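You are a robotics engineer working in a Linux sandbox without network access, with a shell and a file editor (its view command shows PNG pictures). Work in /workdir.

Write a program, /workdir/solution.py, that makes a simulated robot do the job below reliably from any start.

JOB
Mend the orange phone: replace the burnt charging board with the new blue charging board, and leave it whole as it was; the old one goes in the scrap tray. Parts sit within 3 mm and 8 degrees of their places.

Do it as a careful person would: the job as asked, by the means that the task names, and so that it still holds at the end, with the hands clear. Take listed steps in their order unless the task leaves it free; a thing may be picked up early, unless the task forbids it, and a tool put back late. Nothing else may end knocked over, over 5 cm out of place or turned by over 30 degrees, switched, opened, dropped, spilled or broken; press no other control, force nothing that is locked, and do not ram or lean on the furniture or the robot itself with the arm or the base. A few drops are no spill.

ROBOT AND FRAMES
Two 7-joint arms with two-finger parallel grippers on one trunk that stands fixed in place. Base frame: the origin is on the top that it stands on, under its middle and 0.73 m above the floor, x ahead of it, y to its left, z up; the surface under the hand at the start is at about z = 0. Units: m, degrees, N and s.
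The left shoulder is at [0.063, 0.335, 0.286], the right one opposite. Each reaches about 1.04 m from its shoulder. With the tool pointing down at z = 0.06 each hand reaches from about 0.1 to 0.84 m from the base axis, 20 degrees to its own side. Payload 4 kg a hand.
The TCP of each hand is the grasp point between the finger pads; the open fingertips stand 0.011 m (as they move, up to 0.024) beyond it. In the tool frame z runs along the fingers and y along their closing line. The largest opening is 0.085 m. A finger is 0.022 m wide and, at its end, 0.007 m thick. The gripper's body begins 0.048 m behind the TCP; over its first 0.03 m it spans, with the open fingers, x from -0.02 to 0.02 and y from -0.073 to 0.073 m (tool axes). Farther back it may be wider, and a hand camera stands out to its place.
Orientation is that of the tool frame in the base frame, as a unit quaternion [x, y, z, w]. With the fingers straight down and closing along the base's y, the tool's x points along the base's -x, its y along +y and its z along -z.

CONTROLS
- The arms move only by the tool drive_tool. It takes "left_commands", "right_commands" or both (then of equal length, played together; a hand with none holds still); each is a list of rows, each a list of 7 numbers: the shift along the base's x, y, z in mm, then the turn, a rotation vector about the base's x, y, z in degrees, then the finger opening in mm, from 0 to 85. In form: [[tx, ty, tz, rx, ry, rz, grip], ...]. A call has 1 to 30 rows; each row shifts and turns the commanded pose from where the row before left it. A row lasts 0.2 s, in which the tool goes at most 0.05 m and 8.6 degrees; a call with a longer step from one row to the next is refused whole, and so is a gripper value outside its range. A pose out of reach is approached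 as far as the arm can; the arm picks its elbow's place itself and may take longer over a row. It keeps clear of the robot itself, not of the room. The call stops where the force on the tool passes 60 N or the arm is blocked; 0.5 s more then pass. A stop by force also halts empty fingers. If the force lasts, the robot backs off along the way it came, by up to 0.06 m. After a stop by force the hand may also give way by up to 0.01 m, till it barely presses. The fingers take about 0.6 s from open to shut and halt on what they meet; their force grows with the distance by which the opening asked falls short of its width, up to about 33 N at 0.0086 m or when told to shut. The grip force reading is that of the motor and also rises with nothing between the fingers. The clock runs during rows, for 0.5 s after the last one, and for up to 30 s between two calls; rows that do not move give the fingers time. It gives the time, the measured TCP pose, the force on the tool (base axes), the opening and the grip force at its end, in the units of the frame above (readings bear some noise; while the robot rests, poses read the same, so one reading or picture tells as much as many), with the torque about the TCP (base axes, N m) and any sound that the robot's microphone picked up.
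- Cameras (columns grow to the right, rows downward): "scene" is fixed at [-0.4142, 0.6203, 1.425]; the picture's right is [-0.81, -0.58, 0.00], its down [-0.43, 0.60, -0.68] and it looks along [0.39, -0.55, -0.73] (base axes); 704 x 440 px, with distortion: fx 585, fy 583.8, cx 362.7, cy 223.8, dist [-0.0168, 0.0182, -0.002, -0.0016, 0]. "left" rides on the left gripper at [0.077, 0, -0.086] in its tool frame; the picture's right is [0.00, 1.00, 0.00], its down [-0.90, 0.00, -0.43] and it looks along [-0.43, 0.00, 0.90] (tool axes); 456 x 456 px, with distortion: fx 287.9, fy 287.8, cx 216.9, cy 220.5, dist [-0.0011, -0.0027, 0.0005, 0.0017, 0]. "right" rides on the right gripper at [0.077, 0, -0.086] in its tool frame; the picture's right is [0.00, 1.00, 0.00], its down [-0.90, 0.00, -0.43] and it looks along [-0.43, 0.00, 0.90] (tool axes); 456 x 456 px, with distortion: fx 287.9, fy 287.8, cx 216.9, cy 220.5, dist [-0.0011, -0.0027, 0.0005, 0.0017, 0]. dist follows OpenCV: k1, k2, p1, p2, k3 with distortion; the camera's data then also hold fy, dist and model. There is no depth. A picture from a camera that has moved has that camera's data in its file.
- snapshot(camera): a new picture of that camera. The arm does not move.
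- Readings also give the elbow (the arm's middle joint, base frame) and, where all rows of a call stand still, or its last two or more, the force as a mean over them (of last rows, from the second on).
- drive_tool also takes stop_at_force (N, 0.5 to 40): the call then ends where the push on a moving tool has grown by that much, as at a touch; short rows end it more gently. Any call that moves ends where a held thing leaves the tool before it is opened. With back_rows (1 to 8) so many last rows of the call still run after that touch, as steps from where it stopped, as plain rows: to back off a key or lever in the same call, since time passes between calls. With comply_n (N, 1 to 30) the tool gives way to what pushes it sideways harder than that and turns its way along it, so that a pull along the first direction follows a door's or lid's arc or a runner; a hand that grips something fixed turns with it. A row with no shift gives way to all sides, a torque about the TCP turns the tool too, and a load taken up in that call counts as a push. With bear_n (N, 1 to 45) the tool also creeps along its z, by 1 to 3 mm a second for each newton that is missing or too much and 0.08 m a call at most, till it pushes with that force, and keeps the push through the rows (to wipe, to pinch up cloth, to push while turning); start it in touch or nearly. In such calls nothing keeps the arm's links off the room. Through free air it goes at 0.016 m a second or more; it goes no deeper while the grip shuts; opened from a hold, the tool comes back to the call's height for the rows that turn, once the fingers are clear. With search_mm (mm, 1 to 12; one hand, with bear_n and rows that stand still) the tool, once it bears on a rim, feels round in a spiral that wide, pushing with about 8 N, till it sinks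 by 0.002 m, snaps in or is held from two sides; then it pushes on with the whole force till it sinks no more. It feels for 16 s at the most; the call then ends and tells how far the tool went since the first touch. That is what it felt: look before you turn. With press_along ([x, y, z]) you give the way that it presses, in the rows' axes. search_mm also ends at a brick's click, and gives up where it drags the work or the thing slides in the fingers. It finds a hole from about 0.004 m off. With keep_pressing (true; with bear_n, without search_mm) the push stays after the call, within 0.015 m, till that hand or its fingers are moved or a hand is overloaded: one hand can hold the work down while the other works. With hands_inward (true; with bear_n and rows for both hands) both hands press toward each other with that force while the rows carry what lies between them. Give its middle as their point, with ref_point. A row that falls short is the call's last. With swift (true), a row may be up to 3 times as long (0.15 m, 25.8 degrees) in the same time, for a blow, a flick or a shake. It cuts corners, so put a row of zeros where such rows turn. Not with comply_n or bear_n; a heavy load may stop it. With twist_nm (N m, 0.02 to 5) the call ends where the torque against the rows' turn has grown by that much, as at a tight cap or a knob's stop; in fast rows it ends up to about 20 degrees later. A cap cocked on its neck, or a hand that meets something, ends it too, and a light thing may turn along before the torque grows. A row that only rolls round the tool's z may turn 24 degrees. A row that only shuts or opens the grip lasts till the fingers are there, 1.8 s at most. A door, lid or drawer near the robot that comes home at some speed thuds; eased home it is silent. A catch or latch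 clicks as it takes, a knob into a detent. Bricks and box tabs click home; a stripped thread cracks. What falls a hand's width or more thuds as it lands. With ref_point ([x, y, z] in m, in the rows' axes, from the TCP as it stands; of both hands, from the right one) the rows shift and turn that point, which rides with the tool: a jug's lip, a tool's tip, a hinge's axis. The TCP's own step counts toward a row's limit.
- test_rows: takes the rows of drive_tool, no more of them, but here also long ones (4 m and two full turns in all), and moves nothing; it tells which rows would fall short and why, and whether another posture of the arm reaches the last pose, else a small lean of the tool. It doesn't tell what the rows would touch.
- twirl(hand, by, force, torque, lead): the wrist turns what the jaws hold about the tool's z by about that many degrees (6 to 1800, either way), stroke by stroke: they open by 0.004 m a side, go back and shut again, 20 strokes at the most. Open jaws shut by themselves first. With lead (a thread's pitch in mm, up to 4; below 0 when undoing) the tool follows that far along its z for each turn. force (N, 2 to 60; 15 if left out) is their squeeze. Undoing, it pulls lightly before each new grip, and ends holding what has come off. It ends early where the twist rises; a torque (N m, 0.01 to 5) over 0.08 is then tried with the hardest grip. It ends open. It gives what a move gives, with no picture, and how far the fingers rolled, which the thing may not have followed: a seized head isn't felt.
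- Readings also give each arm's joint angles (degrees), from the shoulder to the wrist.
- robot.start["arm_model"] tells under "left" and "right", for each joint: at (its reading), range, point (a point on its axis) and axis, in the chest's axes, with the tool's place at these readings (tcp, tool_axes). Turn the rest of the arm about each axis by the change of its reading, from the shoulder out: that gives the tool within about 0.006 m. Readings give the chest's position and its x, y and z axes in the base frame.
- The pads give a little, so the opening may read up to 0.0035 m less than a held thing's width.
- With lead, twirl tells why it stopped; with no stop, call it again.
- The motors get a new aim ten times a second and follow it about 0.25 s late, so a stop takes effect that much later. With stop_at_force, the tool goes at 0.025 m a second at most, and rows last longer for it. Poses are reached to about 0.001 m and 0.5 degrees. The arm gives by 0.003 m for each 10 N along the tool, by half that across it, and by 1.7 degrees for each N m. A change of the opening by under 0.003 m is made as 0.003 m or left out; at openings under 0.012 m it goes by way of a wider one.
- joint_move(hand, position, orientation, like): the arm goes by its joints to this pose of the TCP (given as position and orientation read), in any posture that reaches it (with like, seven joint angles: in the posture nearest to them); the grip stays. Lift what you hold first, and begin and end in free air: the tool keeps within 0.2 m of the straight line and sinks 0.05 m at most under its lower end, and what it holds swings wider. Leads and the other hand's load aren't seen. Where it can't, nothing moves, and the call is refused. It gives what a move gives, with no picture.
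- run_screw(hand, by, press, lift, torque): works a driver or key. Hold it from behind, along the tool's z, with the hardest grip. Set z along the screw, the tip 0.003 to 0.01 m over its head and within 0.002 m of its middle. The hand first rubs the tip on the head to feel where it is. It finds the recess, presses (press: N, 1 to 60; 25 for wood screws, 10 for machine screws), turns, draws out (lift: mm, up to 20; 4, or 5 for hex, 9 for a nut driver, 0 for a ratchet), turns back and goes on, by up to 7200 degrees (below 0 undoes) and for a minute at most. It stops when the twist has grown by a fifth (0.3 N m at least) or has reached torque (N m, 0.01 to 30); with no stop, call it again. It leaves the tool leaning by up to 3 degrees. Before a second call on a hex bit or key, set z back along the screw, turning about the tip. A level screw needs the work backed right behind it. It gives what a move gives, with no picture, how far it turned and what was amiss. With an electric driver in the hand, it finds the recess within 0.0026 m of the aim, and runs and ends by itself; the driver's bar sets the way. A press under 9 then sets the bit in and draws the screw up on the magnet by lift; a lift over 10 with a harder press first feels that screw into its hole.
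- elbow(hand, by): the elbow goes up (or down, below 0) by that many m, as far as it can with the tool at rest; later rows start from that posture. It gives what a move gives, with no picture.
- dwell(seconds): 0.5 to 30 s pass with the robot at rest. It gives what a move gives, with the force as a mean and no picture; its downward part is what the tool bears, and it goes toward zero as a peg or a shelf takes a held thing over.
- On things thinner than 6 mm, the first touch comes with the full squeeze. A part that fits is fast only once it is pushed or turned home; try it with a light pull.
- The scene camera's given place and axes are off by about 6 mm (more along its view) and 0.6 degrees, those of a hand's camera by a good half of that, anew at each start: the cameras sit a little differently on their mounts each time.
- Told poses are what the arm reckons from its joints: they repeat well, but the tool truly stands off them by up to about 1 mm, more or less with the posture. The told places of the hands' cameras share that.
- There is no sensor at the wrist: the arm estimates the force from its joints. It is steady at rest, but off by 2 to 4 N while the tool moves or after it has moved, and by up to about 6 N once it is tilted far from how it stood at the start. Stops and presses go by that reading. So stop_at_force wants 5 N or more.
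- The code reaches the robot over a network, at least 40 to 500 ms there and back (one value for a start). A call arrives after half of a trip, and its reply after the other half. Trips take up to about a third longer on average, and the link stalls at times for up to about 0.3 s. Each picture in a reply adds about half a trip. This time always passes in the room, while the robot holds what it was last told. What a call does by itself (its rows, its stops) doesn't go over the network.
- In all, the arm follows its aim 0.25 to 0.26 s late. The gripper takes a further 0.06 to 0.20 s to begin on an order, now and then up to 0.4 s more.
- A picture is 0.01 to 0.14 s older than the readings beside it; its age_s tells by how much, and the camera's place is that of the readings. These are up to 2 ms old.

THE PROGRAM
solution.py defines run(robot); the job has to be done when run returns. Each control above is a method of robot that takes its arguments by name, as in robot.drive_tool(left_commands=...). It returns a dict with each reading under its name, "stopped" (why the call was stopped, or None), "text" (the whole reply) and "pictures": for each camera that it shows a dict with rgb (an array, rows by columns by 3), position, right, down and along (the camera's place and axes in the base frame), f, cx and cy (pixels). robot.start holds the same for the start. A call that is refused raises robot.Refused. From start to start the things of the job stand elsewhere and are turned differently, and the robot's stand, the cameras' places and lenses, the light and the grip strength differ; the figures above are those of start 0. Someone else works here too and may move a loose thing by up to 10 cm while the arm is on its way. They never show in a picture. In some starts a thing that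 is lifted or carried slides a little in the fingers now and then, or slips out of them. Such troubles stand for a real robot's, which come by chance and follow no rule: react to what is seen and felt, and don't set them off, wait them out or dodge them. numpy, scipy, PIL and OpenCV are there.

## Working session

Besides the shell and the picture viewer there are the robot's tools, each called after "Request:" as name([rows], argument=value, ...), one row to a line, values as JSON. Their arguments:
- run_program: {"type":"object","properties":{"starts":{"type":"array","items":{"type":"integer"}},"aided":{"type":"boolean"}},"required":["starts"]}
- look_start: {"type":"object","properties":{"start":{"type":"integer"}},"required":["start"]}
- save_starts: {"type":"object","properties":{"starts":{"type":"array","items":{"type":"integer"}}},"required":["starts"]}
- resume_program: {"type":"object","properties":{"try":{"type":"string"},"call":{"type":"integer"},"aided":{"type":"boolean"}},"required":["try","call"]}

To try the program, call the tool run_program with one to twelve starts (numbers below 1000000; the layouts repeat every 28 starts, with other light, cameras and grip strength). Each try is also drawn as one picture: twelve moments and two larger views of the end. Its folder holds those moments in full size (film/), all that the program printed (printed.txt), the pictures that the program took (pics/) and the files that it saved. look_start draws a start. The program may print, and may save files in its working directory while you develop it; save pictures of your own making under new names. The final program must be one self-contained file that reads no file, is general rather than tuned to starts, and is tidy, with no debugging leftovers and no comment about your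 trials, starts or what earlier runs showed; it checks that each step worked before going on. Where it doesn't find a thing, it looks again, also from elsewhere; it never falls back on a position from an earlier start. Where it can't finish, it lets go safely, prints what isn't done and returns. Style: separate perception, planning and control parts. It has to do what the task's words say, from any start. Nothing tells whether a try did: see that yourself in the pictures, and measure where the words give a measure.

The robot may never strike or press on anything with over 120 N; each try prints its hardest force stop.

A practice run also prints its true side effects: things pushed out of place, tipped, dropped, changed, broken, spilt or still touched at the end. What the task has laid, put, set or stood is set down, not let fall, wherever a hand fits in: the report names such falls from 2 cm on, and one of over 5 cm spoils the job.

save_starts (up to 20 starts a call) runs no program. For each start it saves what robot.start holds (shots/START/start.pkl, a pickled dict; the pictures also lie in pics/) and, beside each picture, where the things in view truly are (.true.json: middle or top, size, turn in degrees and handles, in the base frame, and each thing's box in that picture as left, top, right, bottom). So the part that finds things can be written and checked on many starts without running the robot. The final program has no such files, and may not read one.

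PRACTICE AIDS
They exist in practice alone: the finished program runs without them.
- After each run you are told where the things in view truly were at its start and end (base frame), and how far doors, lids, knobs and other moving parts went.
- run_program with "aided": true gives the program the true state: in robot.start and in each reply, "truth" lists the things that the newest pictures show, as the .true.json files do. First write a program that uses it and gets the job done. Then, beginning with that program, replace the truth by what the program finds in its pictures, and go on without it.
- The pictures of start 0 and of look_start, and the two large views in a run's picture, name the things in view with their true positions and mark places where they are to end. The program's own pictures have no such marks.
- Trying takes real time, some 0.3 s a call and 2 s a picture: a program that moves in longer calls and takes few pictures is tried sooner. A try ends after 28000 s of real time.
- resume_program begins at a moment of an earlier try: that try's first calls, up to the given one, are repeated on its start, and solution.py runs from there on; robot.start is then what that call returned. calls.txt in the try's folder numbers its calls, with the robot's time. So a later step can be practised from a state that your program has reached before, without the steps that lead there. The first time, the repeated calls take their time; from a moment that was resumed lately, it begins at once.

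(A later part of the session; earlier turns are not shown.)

```bash
cd /workdir && cat src/a_geometry.py src/b_shapes.py
```

```text
"""Mend the orange phone: open it, swap its charging board, and close it again.

The left arm does the work and its hand camera does the measuring.
Lengths are in mm, angles in degrees, forces in N; a pose is a 4 x 4 matrix.
"""
from collections import namedtuple
from dataclasses import dataclass, replace
from itertools import chain, product

import cv2
import numpy as np
from scipy.spatial.transform import Rotation


class Failure(Exception):
    """A step that cannot be finished."""


class Mishap(Failure):
    """A step that went wrong in a way that another go may mend."""


# ----------------------------------------------------------------------------
# Geometry
# ----------------------------------------------------------------------------

UP = np.array((0.0, 0.0, 1.0))


def make_pose(shift=(0, 0, 0), turn=(0, 0, 0)):
    pose = np.eye(4)
    pose[:3, :3] = Rotation.from_rotvec(turn, degrees=True).as_matrix()
    pose[:3, 3] = shift
    return pose


def flat_pose(x, y, z, yaw):
    return make_pose((x, y, z), (0, 0, yaw))


def inverse(pose):
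    return np.linalg.inv(pose)


def transform(pose, points):
    return np.asarray(points, float) @ pose[:3, :3].T + pose[:3, 3]


def shifted(pose, x=0.0, y=0.0, z=0.0):
    """The pose moved along the base's axes."""
    return make_pose((x, y, z)) @ pose


def at_height(pose, z):
    return shifted(pose, z=z - pose[2, 3])


def yaw_of(pose):
    return np.degrees(np.arctan2(pose[1, 0], pose[0, 0]))


def heading_of(tool):
    """The tool's yaw, unwrapped so that a turn between two headings never winds the wrist up."""
    return (yaw_of(tool) + 200) % 360 - 200


def tilt_of(pose):
    return np.degrees(np.arccos(min(1.0, abs(pose[2, 2]))))


def levelled(pose, z=None):
    return flat_pose(*pose[:2, 3], pose[2, 3] if z is None else z, yaw_of(pose))


def difference(goal, start):
    """Shift and rotation vector, in the base's axes, that lead from start to goal."""
    turn = Rotation.from_matrix(goal[:3, :3] @ start[:3, :3].T).as_rotvec(degrees=True)
    return np.concatenate([goal[:3, 3] - start[:3, 3], turn])


def advanced(pose, step):
    """The pose after a step such as difference() gives."""
    result = make_pose(pose[:3, 3] + step[:3], step[3:6])
    result[:3, :3] = result[:3, :3] @ pose[:3, :3]
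    return result


def gap(a, b):
    """Distance and angle between two poses."""
    step = difference(a, b)
    return np.linalg.norm(step[:3]), np.linalg.norm(step[3:])


def tool_pose(point, heading, lean=0.0):
    """The tool pointing down with its camera toward the heading, and leaning that way."""
    return (flat_pose(*point, heading) @ make_pose(turn=(0, lean, 0))
            @ make_pose(turn=(180, 0, 0)))


def legs(start, goal):
    """The steps between two tool poses. Wide turns are made upright, the way the wrist allows."""
    poses, turn = [start], heading_of(goal) - heading_of(start)
    if abs(turn) > (20 if max(tilt_of(start), tilt_of(goal)) > 20 else 150):
        height = max(start[2, 3], goal[2, 3])
        for share in (0, 0.5, 1):
            x, y = (start + share * (goal - start))[:2, 3]
            poses.append(tool_pose((x, y, height), heading_of(start) + share * turn))
    poses.append(goal)
    return [difference(end, beginning) for beginning, end in zip(poses, poses[1:])]


def finger_reach(opening):
    """How far the fingertips stand beyond the TCP; they swing on a linkage."""
    return np.sqrt(57.15 ** 2 - (opening / 2 - 5) ** 2) - 32.7


def finger_boxes(opening):
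    """The room that the gripper takes in the tool frame, as (x0, x1, y0, y1, z0, z1)."""
    tip, pad = finger_reach(opening), opening / 2
    one_side = [(-12, 12, pad - 0.7, pad + 8.5, tip - 40, tip + 1),
                (-15, 15, pad + 5, pad + 16, tip - 60, tip - 17),
                (-20, 20, pad + 3, pad + 30, tip - 70, tip - 33),
                (-20, 20, pad + 20, 75, -80, tip - 42)]
    other_side = [(x0, x1, -y1, -y0, z0, z1) for x0, x1, y0, y1, z0, z1 in one_side]
    return one_side + other_side + [(-20, 20, -45, 45, -120, -48)]


# ----------------------------------------------------------------------------
# Perception: what the things look like
# ----------------------------------------------------------------------------

# The way in which the colour changes on entering an outline.
ANY, WARMER, BLUER, DARKER, LIGHTER = range(5)
CONTRASTS = np.array([(0, 0, 0), (0.7, 0, -0.7), (-0.7, 0, 0.7), (-0.58,) * 3, (0.58,) * 3])

# Ranges of log(red / green), log(green / blue) and brightness against the picture's median.
COLOURS = {
    "orange": ((0.48, 1.2), (0.38, 1.4), (0.35, 3.0)),
    "amber": ((0.2, 0.75), (0.22, 1.5), (0.3, 3.0)),
    "yellow": ((0.0, 0.48), (0.48, 2.5), (0.6, 4.0)),
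    "tan": ((-0.03, 0.33), (0.08, 0.5), (0.15, 2.0)),
    "blue": ((-1.4, 0.0), (-1.2, -0.12), (0.15, 2.2)),
    "charred": ((-0.12, 0.3), (-0.12, 0.3), (0.1, 1.4)),
    "dark": ((-0.15, 0.2), (-0.18, 0.2), (0.0, 1.05)),
    "grey": ((-0.17, 0.2), (-0.18, 0.18), (0.25, 1.8)),
    "metal": ((-0.17, 0.2), (-0.18, 0.2), (0.3, 6.0)),
    "white": ((-0.15, 0.2), (-0.12, 0.22), (0.9, 6.0)),
}


def outline(x0, x1, y0, y1, top, contrast, foot=None, corner=1.5, sides="xXyY", pitch=2.5):
    """Samples on a level rectangle's sides, as rows of x, y, z, outward normal, foot, contrast.

    Where a side faces the camera, the thing's silhouette runs at the height of its foot.
    A foot of NaN leaves such sides out. Sides x and y are the low ones, X and Y the high ones.
    """
    def spread(low, high):
        return np.linspace(low + corner, high - corner, max(3, int((high - low) / pitch)))

    foot = top if foot is None else foot
    rows = {"x": [(x0, y, top, -1, 0) for y in spread(y0, y1)],
            "X": [(x1, y, top, 1, 0) for y in spread(y0, y1)],
            "y": [(x, y0, top, 0, -1) for x in spread(x0, x1)],
            "Y": [(x, y1, top, 0, 1) for x in spread(x0, x1)]}
    return [(*row, foot, contrast) for side in sides for row in rows[side]]


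def circle(x, y, z, radius, contrast, count=12):
    angles = np.arange(count) * 2 * np.pi / count
    return [(x + radius * c, y + radius * s, z, c, s, z, contrast)
            for c, s in zip(np.cos(angles), np.sin(angles))]


def patch(colour, x0, x1, y0, y1, z):
    """Samples of a level rectangle of one colour."""
    def spread(low, high):
        return np.linspace(low, high, int(np.clip((high - low) / 3, 2, 8)))

    return colour, np.array([(x, y, z) for x in spread(x0, x1) for y in spread(y0, y1)])


class Shape:
    """A thing in its own frame, whose origin lies on its underside.

    The face is the height of its most telling level; the boxes are the room it takes.
    """

    def __init__(self, name, face, edges, patches, boxes):
        self.name, self.face, self.patches = name, face, patches
        self.edges, self.boxes = np.array(edges, float), np.array(boxes, float)
        self.low, self.high = self.boxes[:, ::2].min(axis=0), self.boxes[:, 1::2].max(axis=0)

    def outside(self, pose, points):
        """How far points lie outside the thing's footprint."""
        local = transform(inverse(pose), points)[..., :2]
        return np.maximum(self.low[:2] - local, local - self.high[:2]).max(axis=-1)

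    def lowest(self, pose):
        """The height of the thing's lowest point."""
        corners = [(x, y, box[4]) for box in self.boxes for x in box[:2] for y in box[2:4]]
        return transform(pose, corners)[:, 2].min()


NAN = float("nan")

JIG_EDGES = (outline(-92, 92, -45, 45, 9.8, BLUER, foot=0, corner=7, pitch=5)
             + outline(63, 75.7, -15.3, 15.3, 22.3, LIGHTER, foot=NAN, sides="yY"))
JIG_PATCHES = [patch("blue", -85, 85, 35, 41, 10), patch("blue", -85, 85, -41, -35, 10),
               patch("blue", 82, 88, -30, 30, 10)]
JIG_BOXES = [(-92, 92, -45, 45, 0, 9.8), (-75.7, 75.7, -15.3, 15.3, 0, 22.3),
             (-63, 63, -28, 28, 0, 25)]


def cover_edges(z):
    return (outline(-52, 27.9, -21.9, 21.9, z + 16.2, DARKER, corner=5)
            + circle(50.9, -13, z + 16.2, 6.5, DARKER)
            + outline(-62.9, 62.9, -27.9, 27.9, z + 15.6, WARMER, foot=NAN, corner=7, pitch=4))


def cover_patches(z):
    return [patch("dark", -48, 24, -18, 18, z + 16), patch("orange", 32, 60, -3, 24, z + 16),
            patch("orange", -60, -55, -22, 22, z + 16), patch("orange", -50, 26, 24, 26, z + 16),
            patch("orange", -50, 26, -26, -24, z + 16)]


COVER = Shape("back cover", 16, cover_edges(0), cover_patches(0), [(-63, 63, -28, 28, 0, 16)])

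CLOSED_PHONE = Shape("phone", 42, JIG_EDGES + cover_edges(26), JIG_PATCHES + cover_patches(26),
                     JIG_BOXES + [(-63, 63, -28, 28, 26, 42)])

OPEN_PHONE = Shape(
    "open phone", 26,
    JIG_EDGES + outline(46.9, 56.7, -1.9, 19.9, 32.4, LIGHTER, foot=NAN)
    + outline(31.7, 39.9, -14.1, 14.1, 26.3, DARKER)
    + outline(-15.5, 44, -19, 19, 26.1, LIGHTER, sides="x"),
    JIG_PATCHES,
    JIG_BOXES + [(-60, 60, 23, 25, 26, 29.5), (-60, 60, -25, -23, 26, 29.5),
                 (45, 60, -23, 23, 26, 29.5), (46.9, 56.7, -1.9, 19.9, 26, 32.4)])

BATTERY = Shape(
    "battery", 10,
    outline(13.8, 26.8, -19, 19, 10.1, WARMER)
    + outline(-29.7, 29.7, -20.9, 20.9, 9.8, LIGHTER, foot=NAN, corner=3),
    [patch("yellow", 15, 16.5, -17, 17, 10), patch("yellow", 24.3, 25.7, -17, 17, 10),
     patch("white", -27, 10, -19, -16, 10), patch("white", -27, 10, 16, 19, 10),
     patch("white", -27, 10, -12, 12, 10)],
    [(-30, 30, -21, 21, 0, 10)])

SPEAKER = Shape(
    "speaker module", 12.3,
    outline(-8.8, 3.6, -13.2, 13.2, 12.3, DARKER)
    + outline(-25.4, 13.3, -20.9, 20.9, 12.2, ANY, foot=NAN, corner=3)
    + outline(14, 25.4, -12, 12, 1, ANY, sides="XyY"),
    [patch("grey", -23, -11, -18, 18, 12.3), patch("grey", 6, 11, -18, 18, 12.3),
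     patch("grey", -8, 3, 15.5, 19, 12.3), patch("grey", -8, 3, -19, -15.5, 12.3),
     patch("amber", 18, 24, -10, 10, 1)],
    [(-7, 13.4, -21, 21, 0, 12.3), (-25.5, -7, -21, 21, 10, 12.3),
     (13.4, 25.6, -12.2, 12.2, 0, 0.6)])

OVERTURNED_SPEAKER = Shape(
    SPEAKER.name, 12.3,
    outline(-7, 13.3, -20.9, 20.9, 12.2, ANY, foot=NAN, corner=3, sides="XyY")
    + outline(-25.4, -9, -20.9, 20.9, 2.3, ANY, foot=0, corner=3, sides="xyY")
    + outline(14, 25.4, -12, 12, 12.2, WARMER, sides="XyY")
    + circle(3.3, -13, 12.3, 2.8, DARKER) + circle(3.3, 13, 12.3, 2.8, DARKER),
    [patch("grey", -5, 11, -7, 7, 12.3), patch("grey", -23, -15, -18, 18, 2.3),
     patch("amber", 16, 24, -10, 10, 12.3)],
    [(-7, 13.4, -21, 21, 0, 12.3), (-25.5, -7, -21, 21, 0, 2.3),
     (13.4, 25.6, -12.2, 12.2, 11.7, 12.3)])


def board_shape(name, contrast, foot, plate, socket):
    """A charging board with these colours of its plate and its socket."""
    edge = dict(top=1.6, contrast=contrast, foot=foot, pitch=1.5)
    return Shape(
        name, 1.6,
        outline(-9.5, 9.5, -22, 22, corner=2, sides="XyY", **edge)
        + outline(-9.5, 9.5, 10, 22, sides="x", **edge)
        + outline(-9.5, 9.5, -22, -14, sides="x", **edge)
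        + outline(-9.35, 4.35, -3.3, 9.45, 8.3, LIGHTER, sides="XY", pitch=1.5)
        + outline(-4, 4.35, -3.3, 9.45, 8.3, LIGHTER, sides="y", pitch=1.5),
        [patch(plate, 3, 8, 14, 20.5, 1.6), patch(plate, -8, -3, 14, 20.5, 1.6),
         patch(plate, 3, 8, -20.5, -15.5, 1.6), patch(plate, -8, -3, -20.5, -17, 1.6),
         patch(socket, -7.5, 2.5, -1.5, 7.5, 8.3)],
        [(-9.5, 9.5, -22, 22, 0, 1.6), (-9.35, 4.5, -3.3, 9.5, 0, 8.3),
         (-10, -4, -13, -5, 0, 4.5)])


NEW_BOARD = board_shape("new charging board", BLUER, 0.7, "blue", "metal")
BURNT_BOARD = board_shape("burnt charging board", DARKER, 0, "charred", "tan")

TRAY = Shape(
    "scrap tray", 17,
    outline(-49.8, 49.8, -39.8, 39.8, 17, BLUER, corner=10, pitch=4),
    [patch("metal", x, x + 28, y, y + 20, 15) for x in (-33, 5) for y in (-24, 4)],
    [(-50, 50, -40, 40, -1, -1)])

LOOSE_THINGS = {shape.name: shape
                for shape in (COVER, BATTERY, SPEAKER, NEW_BOARD, BURNT_BOARD, TRAY)}
```

```bash
cd /workdir && cat src/c_vision.py
```

```text
# ----------------------------------------------------------------------------
# Perception: finding and measuring things in pictures
# ----------------------------------------------------------------------------

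GAMMA = 1.5                 # pixel values to this power blur evenly across an edge
SURE = 0.65                 # the least merit of a sighting that is believed
Solid = namedtuple("Solid", "pose boxes")
Sighting = namedtuple("Sighting", "pose score seen")

# How far a fit may leave its first guess: shifts and turns along and about the thing's own axes.
LYING_FLAT = (6, 6, 0.15, 0.1, 0.1, 6)
LYING_ANYHOW = (6, 6, 4, 8, 8, 6)

# How far from its outlines, in pixels, a fit looks for edges, round by round.
NEAR, FAR = (4, 2.5, 2), (10, 6, 4, 2.5, 2)


def told_pose(picture):
    """Where the robot reckons that a picture's camera stood."""
    axes = np.array([picture["right"], picture["down"], picture["along"]], float).T
    turn = Rotation.from_matrix(axes).as_rotvec(degrees=True)
    return make_pose(1000 * np.array(picture["position"]), turn)


class Mount:
    """How a camera truly sits, against its told place."""

    def __init__(self):
        self.error = np.eye(4)


class View:
    """A picture with its camera, and the solids that stand in front of everything in it."""

    def __init__(self, picture, told, mount, hiders=()):
        self.told, self.mount, self.hiders = told, mount, list(hiders)
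        self.light = cv2.GaussianBlur(picture["rgb"].astype(np.float32) ** GAMMA, (0, 0), 0.6)
        self.brightness = np.median(picture["rgb"].mean(axis=2))
        self.size = np.array(self.light.shape[1::-1])
        self.focal = np.array([picture["f"], picture.get("fy", picture["f"])])
        self.centre = np.array([picture["cx"], picture["cy"]])
        self.distortion = picture.get("dist", (0,) * 5)

    @property
    def camera(self):
        return self.told @ self.mount.error

    def project(self, points):
        camera = self.camera
        local = (points - camera[:3, 3]) @ camera[:3, :3]
        depth = np.maximum(local[..., 2], 1e-3)
        x, y = np.clip(local[..., 0] / depth, -2, 2), np.clip(local[..., 1] / depth, -2, 2)
        k1, k2, p1, p2, k3 = self.distortion
        r2 = np.minimum(x * x + y * y, 2)
        radial = 1 + r2 * (k1 + r2 * (k2 + r2 * k3))
        bent = np.stack([x * radial + 2 * p1 * x * y + p2 * (r2 + 2 * x * x),
                         y * radial + 2 * p2 * x * y + p1 * (r2 + 2 * y * y)], axis=-1)
        return bent * self.focal + self.centre

    def sample(self, pixels):
        """The colours at a two-dimensional array of pixels."""
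        return cv2.remap(self.light, pixels.astype(np.float32), None, cv2.INTER_LINEAR,
                         borderMode=cv2.BORDER_REPLICATE) ** (1 / GAMMA)

    def shows(self, points, hiders=(), own=None):
        """Which points lie in the picture with nothing in front of them."""
        pixels = self.project(points)
        shown = np.all((pixels > 4) & (pixels < self.size - 5), axis=-1)
        solids = [(solid, 0.6) for solid in (*self.hiders, *hiders)]
        if own:
            solids.append((own, -0.3))
        for solid, margin in solids:
            back = inverse(solid.pose)
            start = transform(back, points)
            with np.errstate(divide="ignore", invalid="ignore"):
                pace = 1 / (transform(back, self.camera[:3, 3]) - start)
                for box in np.asarray(solid.boxes):
                    a, b = (box[::2] - margin - start) * pace, (box[1::2] + margin - start) * pace
                    enter, leave = np.minimum(a, b).max(axis=-1), np.maximum(a, b).min(axis=-1)
                    shown &= ~((enter < leave) & (leave > 0) & (enter < 1))
        return shown

    def likeness(self, colour, rgb):
        """How well each of these pixel values fits a named colour, from 0 to 1."""
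        log = np.log(rgb + 6)
        values = (log[..., 0] - log[..., 1], log[..., 1] - log[..., 2],
                  rgb.mean(axis=-1) / self.brightness)
        fit = 1
        for value, (low, high) in zip(values, COLOURS[colour]):
            fit = fit * np.clip(1 + np.minimum(value - low, high - value) / 0.08, 0, 1)
        return fit


class EdgeMatch:
    """The edges that one view shows near a shape's outlines, within a reach in pixels."""

    STEP = 0.25

    def __init__(self, view, shape, pose, reach, hiders):
        self.view = view
        points, normals = shape.edges[:, :3].copy(), np.pad(shape.edges[:, 3:5], ((0, 0), (0, 1)))
        sight = transform(inverse(pose), view.camera[:3, 3]) - points
        facing = (sight * normals).sum(axis=1) / np.linalg.norm(sight, axis=1)
        foot = shape.edges[:, 5]
        points[:, 2] = np.where((facing > 0) & ~np.isnan(foot), foot, points[:, 2])
        keep = ~(np.isnan(foot) & (facing > 0.02))
        self.expected = keep.sum()
        keep &= view.shows(transform(pose, points), hiders, Solid(pose, shape.boxes))
        self.points = points[keep]
        self.found, self.clarity = np.zeros(len(self.points), bool), np.zeros(0)
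        self.normals = self.targets = np.zeros((len(self.points), 2))
        if keep.any():
            self._search(pose, normals[keep], shape.edges[keep, 6].astype(int), reach)

    def _search(self, pose, normals, contrasts, reach):
        """Scan across the outline at each of its points for the nearest strong change of colour."""
        view = self.view
        pixels = view.project(transform(pose, self.points))
        along = view.project(transform(pose, self.points + np.cross(0.1 * UP, normals))) - pixels
        along /= np.linalg.norm(along, axis=1, keepdims=True) + 1e-9
        self.normals = along[:, ::-1] * (-1, 1)
        offsets = np.arange(-reach - 1, reach + 1.01, self.STEP)
        line = pixels[:, None] + self.normals[:, None] * offsets[:, None]
        profile = sum(view.sample(line + side * along[:, None]) for side in (-1, 0, 1)) / 3
        light, level = profile ** GAMMA, profile.mean(axis=1, keepdims=True) + 5
        percent = GAMMA * level ** (GAMMA - 1) * view.brightness / 100
        change = (light[:, :-6] - light[:, 6:]) / percent
        strength = np.where((contrasts == ANY)[:, None], np.linalg.norm(change, axis=2),
                            np.einsum("nkc,nc->nk", change, CONTRASTS[contrasts]))
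        before, middle, after = strength[:, :-2], strength[:, 1:-1], strength[:, 2:]
        offsets = offsets[4:-4]
        peaks = np.where((middle >= before) & (middle > after) & (middle > 3.5), middle, 0)
        appeal = np.sqrt(peaks) * np.exp(-0.5 * (offsets / reach) ** 2)
        best = np.arange(len(appeal)), appeal.argmax(axis=1)
        bend = np.minimum(before[best] - 2 * middle[best] + after[best], -1e-6)
        fraction = np.clip((before[best] - after[best]) / bend / 2, -1, 1)
        self.targets = pixels + self.normals * (offsets[best[1]] + self.STEP * fraction)[:, None]
        self.found = appeal[best] > 0
        self.clarity = np.clip((peaks[best] - 3) / 6, 0, 1)[self.found]

    def misses(self, pose):
        """How many pixels the shape's outlines lie off the edges found."""
        away = self.view.project(transform(pose, self.points)) - self.targets
        return (away * self.normals).sum(axis=1)[self.found]


def assess(shape, pose, views, hiders=()):
    """A sighting: how well outlines and colours agree with the views, and what share shows."""
    matches = [EdgeMatch(view, shape, pose, 2, hiders) for view in views]
    visible = sum(len(match.points) for match in matches)
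    agreeing = sum(match.clarity @ np.exp(-0.5 * match.misses(pose) ** 2) for match in matches)
    colours = []
    for view in views:
        for colour, points in shape.patches:
            points = transform(pose, points)
            points = points[view.shows(points, hiders, Solid(pose, shape.boxes))]
            if len(points) > 1:
                rgb = view.sample(view.project(points)[None])
                colours.append(view.likeness(colour, rgb).mean())
    score = agreeing / max(visible, 20) * np.mean(colours) if colours else 0.0
    return Sighting(pose, score, visible / max(1, sum(match.expected for match in matches)))


def adjust(place, values, matches, slack):
    """The values, kept near zero, at which place(values) lies best on the matched edges.

    Edges that miss by much more than the slack, in pixels, count little.
    """
    def misses(trial):
        pose = place(trial)
        return np.concatenate([match.misses(pose) for match in matches]) / slack

    unit = np.eye(len(values))
    now = misses(values)
    slopes = np.stack([(misses(values + 0.01 * nudge) - now) / 0.01 for nudge in unit], axis=1)
    step, weights = np.zeros(len(values)), 1 / (1 + now ** 2 / 4)
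    for _ in range(8):
        weighted = slopes.T * weights
        step = -np.linalg.solve(weighted @ slopes + 2 * unit, weighted @ now + 2 * values)
        weights = 1 / (1 + (now + slopes @ step) ** 2 / 2) ** 2
    return values + step


def fit(shape, guess, views, leeway, hiders=(), reaches=NEAR):
    """Move a shape from a guessed pose onto its edges in the views."""
    def place(values):
        return guess @ make_pose(*np.split(values * leeway, 2))

    values = np.zeros(6)
    for reach in reaches:
        matches = [EdgeMatch(view, shape, place(values), reach, hiders) for view in views]
        values = adjust(place, values, matches, reach / 4)
    return assess(shape, place(values), views, hiders)


def merit(sighting):
    """A sighting's score, marked down where little of the thing is in sight."""
    return sighting.score * min(1, sighting.seen / 0.6)


def believable(sighting):
    return sighting is not None and merit(sighting) > SURE


def fit_widely(shape, guess, views, leeway, hiders):
    """The better of a fit to the nearest edges and one that looks farther afield."""
    return max((fit(shape, guess, views, leeway, hiders, reaches) for reaches in (NEAR, FAR)),
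               key=merit)


def measure(shape, guess, views, levels, hiders):
    """The best fit near a guess: level at one of these heights, unless clearly otherwise."""
    def fit_level(pose):
        level = min(levels, key=lambda z: abs(z - pose[2, 3]))
        return fit(shape, levelled(pose, level), views, LYING_FLAT, hiders)

    free = fit_widely(shape, guess, views, LYING_ANYHOW, hiders)
    level = max(fit_level(guess), fit_level(free.pose), key=merit)
    return level if merit(level) > merit(free) - 0.05 else free


def calibrate(shape, guess, views, poses):
    """Correct the camera's mount from views of a level thing at a known height.

    The poses are where each view alone shows the thing.
    """
    def place(values):
        shift, turn, mount_shift, mount_turn = np.split(values, 4)
        views[0].mount.error = make_pose(5 * mount_shift, 0.5 * mount_turn)
        return guess @ make_pose(shift * (20, 20, 0.1), turn * (0.05, 0.05, 5))

    values = np.zeros(12)
    for slacks in ((30, 10, 3, 1), (0.5,), (0.5,)):
        matches = [EdgeMatch(view, shape, pose, 2, ()) for view, pose in zip(views, poses)]
        for slack in slacks:
            values = adjust(place, values, matches, slack)
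        poses = [place(values)] * len(views)
    return assess(shape, poses[0], views)


class TopView:
    """A view redrawn as seen from straight above, true for things at one height."""

    def __init__(self, view, centre, half, height, cell, hiders=()):
        steps = np.arange(-half, half, cell)
        self.x, self.y, self.cell = centre[0] + steps, centre[1] + steps, cell
        self.points = np.stack(np.broadcast_arrays(self.x[:, None], self.y, height), axis=-1)
        self.rgb = view.sample(view.project(self.points))
        self.shown = view.shows(self.points, hiders)

    def edge_field(self, contrast):
        """Edges as complex numbers of size up to 1, at their outward normal's angle, or at
        twice that where the contrast may go either way."""
        image = cv2.GaussianBlur(np.log(self.rgb + 20), (0, 0), 0.8)
        slope = np.gradient(image, axis=0) + 1j * np.gradient(image, axis=1)
        if contrast == ANY:
            field, faint = (slope ** 2).sum(axis=2), 0.03 ** 2
        else:
            field, faint = -slope @ CONTRASTS[contrast], 0.02
        field *= self.shown / (np.abs(field) + faint)
        real, imaginary = (cv2.GaussianBlur(half, (0, 0), 1) for half in (field.real, field.imag))
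        return real + 1j * imaginary


def candidates(shape, view, centre, half, base, hiders=(), count=5):
    """Rough poses at which a shape might lie level on a base height, the likeliest first."""
    length = (shape.high - shape.low).max()
    cell = 1.0 if length < 55 else 2.0
    tops = {z: TopView(view, centre, half + length / 2, base + z, cell, hiders)
            for z in {shape.face, *(points[0, 2] for _, points in shape.patches)}}
    top = tops[shape.face]
    likeness = {(colour, z): view.likeness(colour, tops[z].rgb) * tops[z].shown
                for colour, z in {(colour, points[0, 2]) for colour, points in shape.patches}}
    edges = shape.edges[np.abs(shape.edges[:, 2] - shape.face) < 1]
    fields = {contrast: top.edge_field(contrast) for contrast in set(edges[:, 6].astype(int))}

    def gather(values, cells, points, turn, weights=1):
        offsets = turn * (points[:, 0] + 1j * points[:, 1]) / cell
        i = np.clip(cells[:, :1] + np.rint(offsets.real).astype(int), 0, len(top.x) - 1)
        j = np.clip(cells[:, 1:] + np.rint(offsets.imag).astype(int), 0, len(top.y) - 1)
        return (values[i, j] * weights).real

    window = np.ones((int(length / cell) | 1,) * 2, np.uint8)
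    near = [cv2.dilate(np.uint8(values > 0.5), window) for values in likeness.values()]
    promising = np.argwhere(np.all(near, axis=0))
    best, best_yaw = np.zeros(top.shown.shape, np.float32), np.zeros(top.shown.shape)
    for yaw in range(0, 360, 5):
        turn, cells, colours = np.exp(1j * np.radians(yaw)), promising, np.ones(len(promising))
        for colour, points in shape.patches:
            few = points[::1 + len(points) // 8]
            share = gather(likeness[colour, points[0, 2]], cells, few, turn).mean(axis=1)
            colours = colours * (0.25 + 0.75 * share)
            cells, colours = cells[colours > 0.07], colours[colours > 0.07]
        support = 0
        for contrast, field in fields.items():
            some = edges[edges[:, 6] == contrast]
            power = 2 if contrast == ANY else 1
            normals = np.conj(turn * (some[:, 3] + 1j * some[:, 4])) ** power
            support += gather(field, cells, some, turn, normals).sum(axis=1) / len(edges)
        score = support * colours ** 0.5
        better = score > best[tuple(cells.T)]
        best[tuple(cells[better].T)], best_yaw[tuple(cells[better].T)] = score[better], yaw
    peaks = np.argwhere((best == cv2.dilate(best, np.ones((9, 9)))) & (best > 0.04))
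    peaks = sorted(peaks, key=lambda peak: -best[tuple(peak)])[:count]
    return [flat_pose(top.x[i], top.y[j], base, best_yaw[i, j] + flip)
            for i, j in peaks for flip in (0, 180)]


def search(shape, view, centre, half, base, hiders=(), leeway=LYING_FLAT):
    """The best sighting of a shape within a square about a centre, or None."""
    sightings = [fit(shape, pose, [view], leeway, hiders)
                 for pose in candidates(shape, view, centre, half, base, hiders)]
    if not sightings:
        return None
    best = max(sightings, key=merit)
    return max(best, fit(shape, best.pose, [view], leeway, hiders, FAR), key=merit)


def confirms(view, shape, pose, hiders):
    """Whether a close view bears out a pose. The speaker module's two sides look much alike."""
    sighting = assess(shape, pose, [view], hiders)
    if shape is SPEAKER and merit(sighting) < 0.8:
        rival = search(OVERTURNED_SPEAKER, view, pose[:2, 3], 20, pose[2, 3], hiders, LYING_ANYHOW)
        if rival and merit(rival) > merit(sighting):
            return False
    return believable(sighting)


def search_phone(view, centre, half):
    """Where a view shows the closed phone, or None. The camera may sit off its told place."""
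    for offset in (0, -12, 12):
        sighting = search(CLOSED_PHONE, view, centre, half, centre[2] + offset, leeway=LYING_ANYHOW)
        if believable(sighting):
            return sighting.pose
    return None


def calibrate_on_phone(guess, views, least):
    """Correct the camera's mount on the phone, which so many views must show; return its pose."""
    poses = [search_phone(view, guess[:3, 3], 30) for view in views]
    clear = [(view, pose) for view, pose in zip(views, poses) if pose is not None]
    if len(clear) >= least:
        sighting = calibrate(CLOSED_PHONE, guess, *zip(*clear))
        if believable(sighting):
            return sighting.pose
    raise Mishap("the phone does not show clearly from close by")


class MatMap:
    """Where the table has shown the same bare mat as lies round the jig."""

    CELL = 3.0

    def __init__(self, view, phone):
        self.centre = phone[:3, 3]
        top, hue = self._hues(view, ())
        outside = OPEN_PHONE.outside(phone, top.points)
        self.hue = np.median(hue[top.shown & (outside > 8) & (outside < 30)], axis=0)
        self.points = top.points
        self.bare, self.usable = np.zeros_like(top.shown), np.ones_like(top.shown)

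    def _hues(self, view, hiders):
        top = TopView(view, self.centre, 360, self.centre[2], self.CELL, hiders)
        log = np.log(top.rgb + 6)
        return top, log[..., :2] - log[..., 1:]

    def update(self, view, hiders):
        top, hue = self._hues(view, hiders)
        bare = cv2.medianBlur(np.uint8(np.all(np.abs(hue - self.hue) < (0.3, 0.2), axis=-1)), 3)
        sight = view.camera[:3, 3] - self.points
        steep = sight[..., 2] > 0.6 * np.linalg.norm(sight, axis=-1)
        self.bare = np.where(top.shown & steep, bare > 0, self.bare)

    def within(self, pose, radius):
        return np.linalg.norm(self.points[..., :2] - pose[:2, 3], axis=-1) < radius

    def block(self, pose):
        """Rule out a spot that has turned out not to be free."""
        self.usable &= ~self.within(pose, 5)

    def borders(self, pose):
        """Whether there is bare mat near a pose."""
        return self.bare[self.within(pose, 45)].mean() > 0.1
```

```bash
cd /workdir && cat src/d_plan.py src/e_control.py
```

```text
# ----------------------------------------------------------------------------
# Planning: how each part is held, and where it goes
# ----------------------------------------------------------------------------

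CARRY_HEIGHT = 47           # of a carried part's underside; clears the phone and all on the mat
HOVER_HEIGHT = 76           # of the empty tool; its fingertips clear the closed phone
SURVEY_HEIGHT = 250
TRANSIT_HEIGHT = 340        # clears the standing leaflets
PARKING = (280, -600, 400)  # where the right hand waits, out of the left arm's way
TRAY_FLOOR, BLOCK_TOP = 3.7, 14
HEADINGS = (-130, 120)      # what the left wrist can turn to
NEAREST_REACH = 130         # from the robot's axis
CLUTTER_HEIGHT = 80         # of what else stands about the mat
FAR_EDGE = 325              # the hand keeps on this side of it; leaflets lean back from there

# How a part may be turned on the mat, against the phone.
TURNS = (0, 90, -90, 45, -45, 22, -22, 68, -68, 113, -113)

# Where the hand bulges, in the tool frame: knuckles, body, camera and wrist.
BULGES = [(0, 40, -25), (0, -40, -25), (-20, 0, -48), (-40, 0, -100), (90, 0, -86),
          (45, 0, -300), (-45, 0, -300)]


def room_ahead(tool):
    """How far the hand could go on along x before it met what leans at the mat's far edge."""
    x, _, z = transform(tool, BULGES).T
    return (FAR_EDGE + 0.7 * z - x).min()


@dataclass(frozen=True)
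class Grip:
    """A way to take a part, in the part's own frame."""

    tips: tuple             # the point between the fingertips
    width: float            # between the pads
    play: float             # extra opening while the fingers go round the part
    heading: float = 0
    lean: float = 0

    @property
    def pose(self):
        tips = tool_pose(self.tips, self.heading, self.lean)
        return tips @ make_pose((0, 0, -finger_reach(self.width)))

    @property
    def leeway(self):
        """Between the pads a part tends only to sink and to swing about their closing line."""
        crosswise = self.heading % 180
        return np.array((0.5, 0.25, 2, 3, 0.4, 0.4) if crosswise else (0.3, 0.5, 2, 0.4, 4, 0.4))

    def suits_wrist(self, pose):
        return HEADINGS[0] <= heading_of(pose @ self.pose) <= HEADINGS[1]

    def plumb(self, pose):
        """The same grip, with the tool as upright as the pads allow on a part at this pose."""
        ahead, _, up = (pose @ flat_pose(0, 0, 0, self.heading))[2, :3]
        return replace(self, lean=np.degrees(np.arctan2(ahead, up)))


@dataclass(frozen=True, eq=False)
class Part:
    """A part of the phone, with where it belongs and how it is handled."""

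    shape: Shape
    seat: tuple             # its origin in the phone's frame
    engaged: float          # this near above its seat it can only be inside its guides
    grip: Grip              # the grip that there is room for in the phone
    other_grips: tuple      # for wherever it may fall
    snap: tuple = None      # where it is pressed home, if it is a snap fit
    askew: float = 3        # it seems to tilt more than this only if it rides on something

    @property
    def name(self):
        return self.shape.name

    def seat_in(self, phone):
        return phone @ make_pose(self.seat)

    def grips_on(self, pose):
        """The grips, either way round, that the wrist can turn to; usual and safe ones first."""
        grips = [replace(grip, heading=grip.heading + turn)
                 for turn in (0, 180) for grip in (self.grip, *self.other_grips)]
        grips += [grip.plumb(pose) for grip in grips if abs(grip.plumb(pose).lean) > 6]
        return sorted((grip for grip in grips if grip.suits_wrist(pose)),
                      key=lambda grip: room_ahead(pose @ grip.pose) < -15)


def board_part(shape, height):
    """A board is taken low down by its socket. The lean keeps the wrist off the other arm."""
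    return Part(shape, seat=(-48.2, 0, 26), engaged=3.5, askew=5,
                grip=Grip((-2.4, 6.5, height), 13.9, 7, heading=90, lean=4.5),
                other_grips=(Grip((-2.4, 9, 3), 13.9, 3.5, heading=90),))


BURNT_PART, NEW_PART = board_part(BURNT_BOARD, 3.1), board_part(NEW_BOARD, 3.6)

COVER_PART = Part(
    COVER, seat=(0, 0, 26), engaged=2.3, grip=Grip((0, 0, 2.5), 56, 11), snap=(0, 0, 16),
    other_grips=(Grip((35, 0, 4), 56, 7), Grip((-35, 0, 4), 56, 7)))

# With so little play, the fingertips come to rest on the phone's rim and not outside it.
BATTERY_PART = Part(
    BATTERY, seat=(15, 0, 27.4), engaged=2.1, grip=Grip((0, 0, 2.6), 42, 4),
    other_grips=(Grip((0, 0, 2.6), 60, 8, heading=90),
                 Grip((18, 0, 3), 42, 8), Grip((-18, 0, 3), 42, 8)))

SPEAKER_PART = Part(
    SPEAKER, seat=(-31, 0, 26), engaged=3, grip=Grip((2, 0, 3.8), 42, 4), snap=(3, 0, 12.3),
    other_grips=(Grip((2, 0, 4), 42, 8), Grip((12, 0, 4), 42, 6), Grip((-8, 0, 4), 42, 6)))

# What covers the charging board, from the outside in.
IN_THE_WAY = (COVER_PART, BATTERY_PART, SPEAKER_PART)

# The speaker module is chunky enough to roll over if it falls. Taken at a slant and stood on its
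# thin end, it tips back the right way up. The tipping grip is where the hand then stands.
OVERTURNED_PART = replace(SPEAKER_PART, shape=OVERTURNED_SPEAKER, grip=Grip((3, 0, 2), 42, 8),
                          other_grips=(Grip((9, 0, 3), 42, 4), Grip((-3, 0, 3), 42, 4)))
SLANTED_GRIP = Grip((-3, 0, 7.7), 42, 8, lean=38)
TIPPING_GRIP = Grip((20, 0, 23), 42, 8, lean=-48)


def lookouts(centre, height):
    """Tool poses from which the camera looks down on the table round a point."""
    for offset in ((0, 0), (-40, 70), (30, -70), (-60, -20)):
        yield tool_pose((*(np.array(centre) + offset), height), 0, -15)


def fitting(free, margin, pose, x0, x1, y0, y1):
    """The cells about which a rectangle in a pose's frame lies on free cells, with a margin."""
    rectangle = [(x0, y0, 0), (x1, y0, 0), (x1, y1, 0), (x0, y1, 0)]
    corners = transform(pose, rectangle)[:, 1::-1] / MatMap.CELL
    half = int(np.abs(corners).max() + margin / MatMap.CELL) + 2
    corners = np.int32(half + 0.5 + corners)
    kernel = cv2.fillConvexPoly(np.zeros((2 * half + 1,) * 2, np.float32), corners, 1)
    cv2.polylines(kernel, [corners], True, 1, thickness=round(2 * margin / MatMap.CELL))
    return cv2.filter2D(np.float32(~free), -1, kernel) < 0.5


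class MatPlanner:
    """Chooses where on the mat to lay a part, among low things given as (shape, pose) pairs.

    A load is a shape with the grips that there must be room for.
    """

    def __init__(self, phone, mat, things):
        self.phone, self.mat, self.things = phone, mat, things
        self.offered = {turn: np.linalg.norm(mat.points, axis=-1) < NEAREST_REACH for turn in TURNS}

    def spots(self, loads):
        """Poses for the first load, the best first; if possible they leave room for the rest."""
        for some in (loads, loads[:1]):
            while choice := self._choose(some):
                turn, spot = choice
                self.offered[turn] |= self.mat.within(spot, 25)
                yield spot

    def _choose(self, loads):
        """The turn and pose for the first load in the roomiest packing of them all, or None."""
        anchors = transform(self.phone, [(0, 0, 0), (-300, 300, 0), (300, 300, 0),
                                         (-300, 0, 0), (300, 0, 0)])
        for margin, anchor in product((12, 9, 6, 3), anchors):
            choices, things = [], list(self.things)
            for shape, grips in loads:
                choices.append(self._nearest(shape, grips, anchor, margin, things))
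                if choices[-1] is None:
                    break
                things.append((shape, choices[-1][1]))
            else:
                return choices[0]
        return None

    def _nearest(self, shape, grips, anchor, margin, things):
        """The turn and pose nearest to an anchor with room for a shape, fingers and hand."""
        points, (x0, y0, _), (x1, y1, _) = self.mat.points, shape.low, shape.high
        empty, low = self._room(things)
        best, least = None, np.inf
        for turn in TURNS:
            pose = flat_pose(0, 0, 0, yaw_of(self.phone) + turn)
            if not all(grip.suits_wrist(pose) for grip in grips):
                continue
            roomy = fitting(empty, margin, pose, x0, x1, y0, y1) & ~self.offered[turn]
            for grip in grips:
                hand, fingers = pose @ flat_pose(*grip.tips, grip.heading), grip.width / 2 + 14
                roomy &= fitting(empty, margin, hand, -12, 12, -fingers, fingers)
                roomy &= points[..., 0] < room_ahead(pose @ grip.pose)
                for x, y, z in transform(pose @ grip.pose, BULGES):
                    if z < CLUTTER_HEIGHT and roomy.any():
                        roomy &= fitting(low, margin, make_pose((x, y, 0)), -8, 8, -8, 8)
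            costs = np.linalg.norm(points[roomy] - anchor, axis=1) + 60 * bool(turn)
            if roomy.any() and costs.min() < least:
                best, least = (turn, shifted(pose, *points[roomy][costs.argmin()])), costs.min()
        return best

    def _room(self, things):
        """Where the mat is empty, and where nothing tall stands."""
        mat = self.mat
        outside = np.min([shape.outside(pose, mat.points) for shape, pose in things], axis=0)
        return mat.bare & mat.usable & (outside > 3), mat.bare | (outside < 35)

    def way_out(self, shape, pose):
        """The short shift that leaves a hemmed-in shape with the most room round it."""
        def crowding(shift):
            return np.clip(15 - shape.outside(pose, taken - shift), 0, None).sum()

        taken = self.mat.points[~self._room(self.things)[0]]
        shifts = [transform(flat_pose(0, 0, 0, yaw), (20, 0, 0)) for yaw in range(0, 360, 30)]
        return min(shifts, key=crowding)


# ----------------------------------------------------------------------------
# Control: the arm
# ----------------------------------------------------------------------------

TOUCH_FORCE, BUMP_FORCE, PRESS_FORCE = 6, 8, 42


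class Arm:
    """An arm with its gripper and hand camera. The aim is the pose last commanded."""

    def __init__(self, robot, side):
        self.robot, self.side = robot, side
        self._read(robot.start)
        self.aim, self.width = self.pose, min(self.opening, 85)
        self.camera = inverse(self.pose) @ told_pose(robot.start["pictures"][side])
        self.mount = Mount()
        self.snaps = 0

    def _read(self, reply):
        turn = Rotation.from_quat(reply[f"{self.side}_orientation"]).as_rotvec(degrees=True)
        self.pose = make_pose(1000 * np.array(reply[f"{self.side}_position"]), turn)
        self.force = np.array(reply[f"{self.side}_ft_force"])
        self.opening = 1000 * reply[f"{self.side}_opening"]

    def _rows(self, steps):
        rows = [[*map(float, step), float(self.width)] for step in steps]
        return {f"{self.side}_commands": rows}

    def _drive(self, steps, guard=None):
        """Run the steps, and tell whether they all ran."""
        options = {"stop_at_force": guard} if guard else {}
        for first in range(0, len(steps), 30):
            some = steps[first:first + 30]
            reply = self.robot.drive_tool(**self._rows(some), **options)
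            self._read(reply)
            self.snaps += "snap" in reply["text"]
            if reply["stopped"] or "out of reach" in reply["text"]:
                self.aim = self.pose
                return False
            for step in some:
                self.aim = advanced(self.aim, step)
        return True

    def move(self, goal, pace=25, guard=None):
        """Go straight to a pose, at a pace in mm a row, and tell whether nothing stopped it."""
        steps = []
        for leg in legs(self.aim, goal):
            distance, angle = np.linalg.norm(leg[:3]), np.linalg.norm(leg[3:])
            count = int(np.ceil(max(1, distance / pace, angle / 8)))
            steps += [leg / count] * count
        return self._drive(steps + [np.zeros(6)] * 2, guard)

    def can_reach(self, poses):
        """Whether the arm could go through these poses; it does not move."""
        steps = [leg for way in zip([self.aim, *poses], poses) for leg in legs(*way)]
        return "fall short" not in self.robot.test_rows(**self._rows(steps))["text"]

    def reach(self, goal, pace=25):
        """Go to a pose through free air, and make sure of getting there."""
        for _ in range(2):
            self.move(goal, pace)
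            distance, angle = gap(goal, self.pose)
            if distance < 3 and angle < 2:
                return
            self.aim = self.pose
        raise Mishap("the hand did not get where it was sent")

    def rise(self, z, pace=10):
        """Go straight up to a height, unless the hand is that high already."""
        if self.pose[2, 3] < z - 2:
            self.reach(at_height(self.aim, z), pace)

    def descend(self, goal, heights, up=UP):
        """Come down toward a pose in stages, and tell whether the way was clear.

        Each stage works off what friction in the joints has left over from the one before.
        """
        bias = np.zeros(6)
        for height in heights:
            stage = shifted(goal, *height * up)
            if not self.move(advanced(stage, bias), pace=4, guard=BUMP_FORCE):
                return False
            bias += np.clip(0.8 * difference(stage, self.pose), -2, 2)
        return True

    def lower(self, depth, up=UP):
        """Go down by a depth at most, and tell whether the hand touched something on the way."""
        before = self.force[2]
        finished = self.move(shifted(self.aim, *-depth * up), pace=1.5, guard=TOUCH_FORCE)
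        return not finished or self.force[2] - before > TOUCH_FORCE

    def press(self):
        """Push down harder and harder, then ease off; tell whether a catch was heard to snap."""
        touching, resting, snaps = self.aim, self.force.copy(), self.snaps
        for _ in range(14):
            load = self.force - resting
            if self.snaps > snaps or load[2] > PRESS_FORCE:
                break
            self.move(shifted(self.aim, *np.clip(0.25 * load[:2], -2, 2), -3.5), pace=2)
        self.move(touching, pace=5)
        return self.snaps > snaps

    def slide(self, shift):
        """Move sideways while bearing lightly on what the fingers touch."""
        steps = [np.zeros(6)] * 3 + [np.pad(shift, (0, 3)) / 10] * 10 + [np.zeros(6)] * 2
        self._read(self.robot.drive_tool(**self._rows(steps), bear_n=TOUCH_FORCE))
        self.aim = self.pose

    def rest(self):
        """Stand still while the fingers go to their width."""
        self._drive([np.zeros(6)] * 3)

    def set_fingers(self, width):
        if width != self.width:
            self.width = width
            self.rest()

    def look(self):
        """A new view from the hand camera."""
        picture = self.robot.snapshot(camera=self.side)["pictures"][self.side]
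        fingers = Solid(self.pose, finger_boxes(self.opening))
        return View(picture, self.pose @ self.camera, self.mount, [fingers])
```

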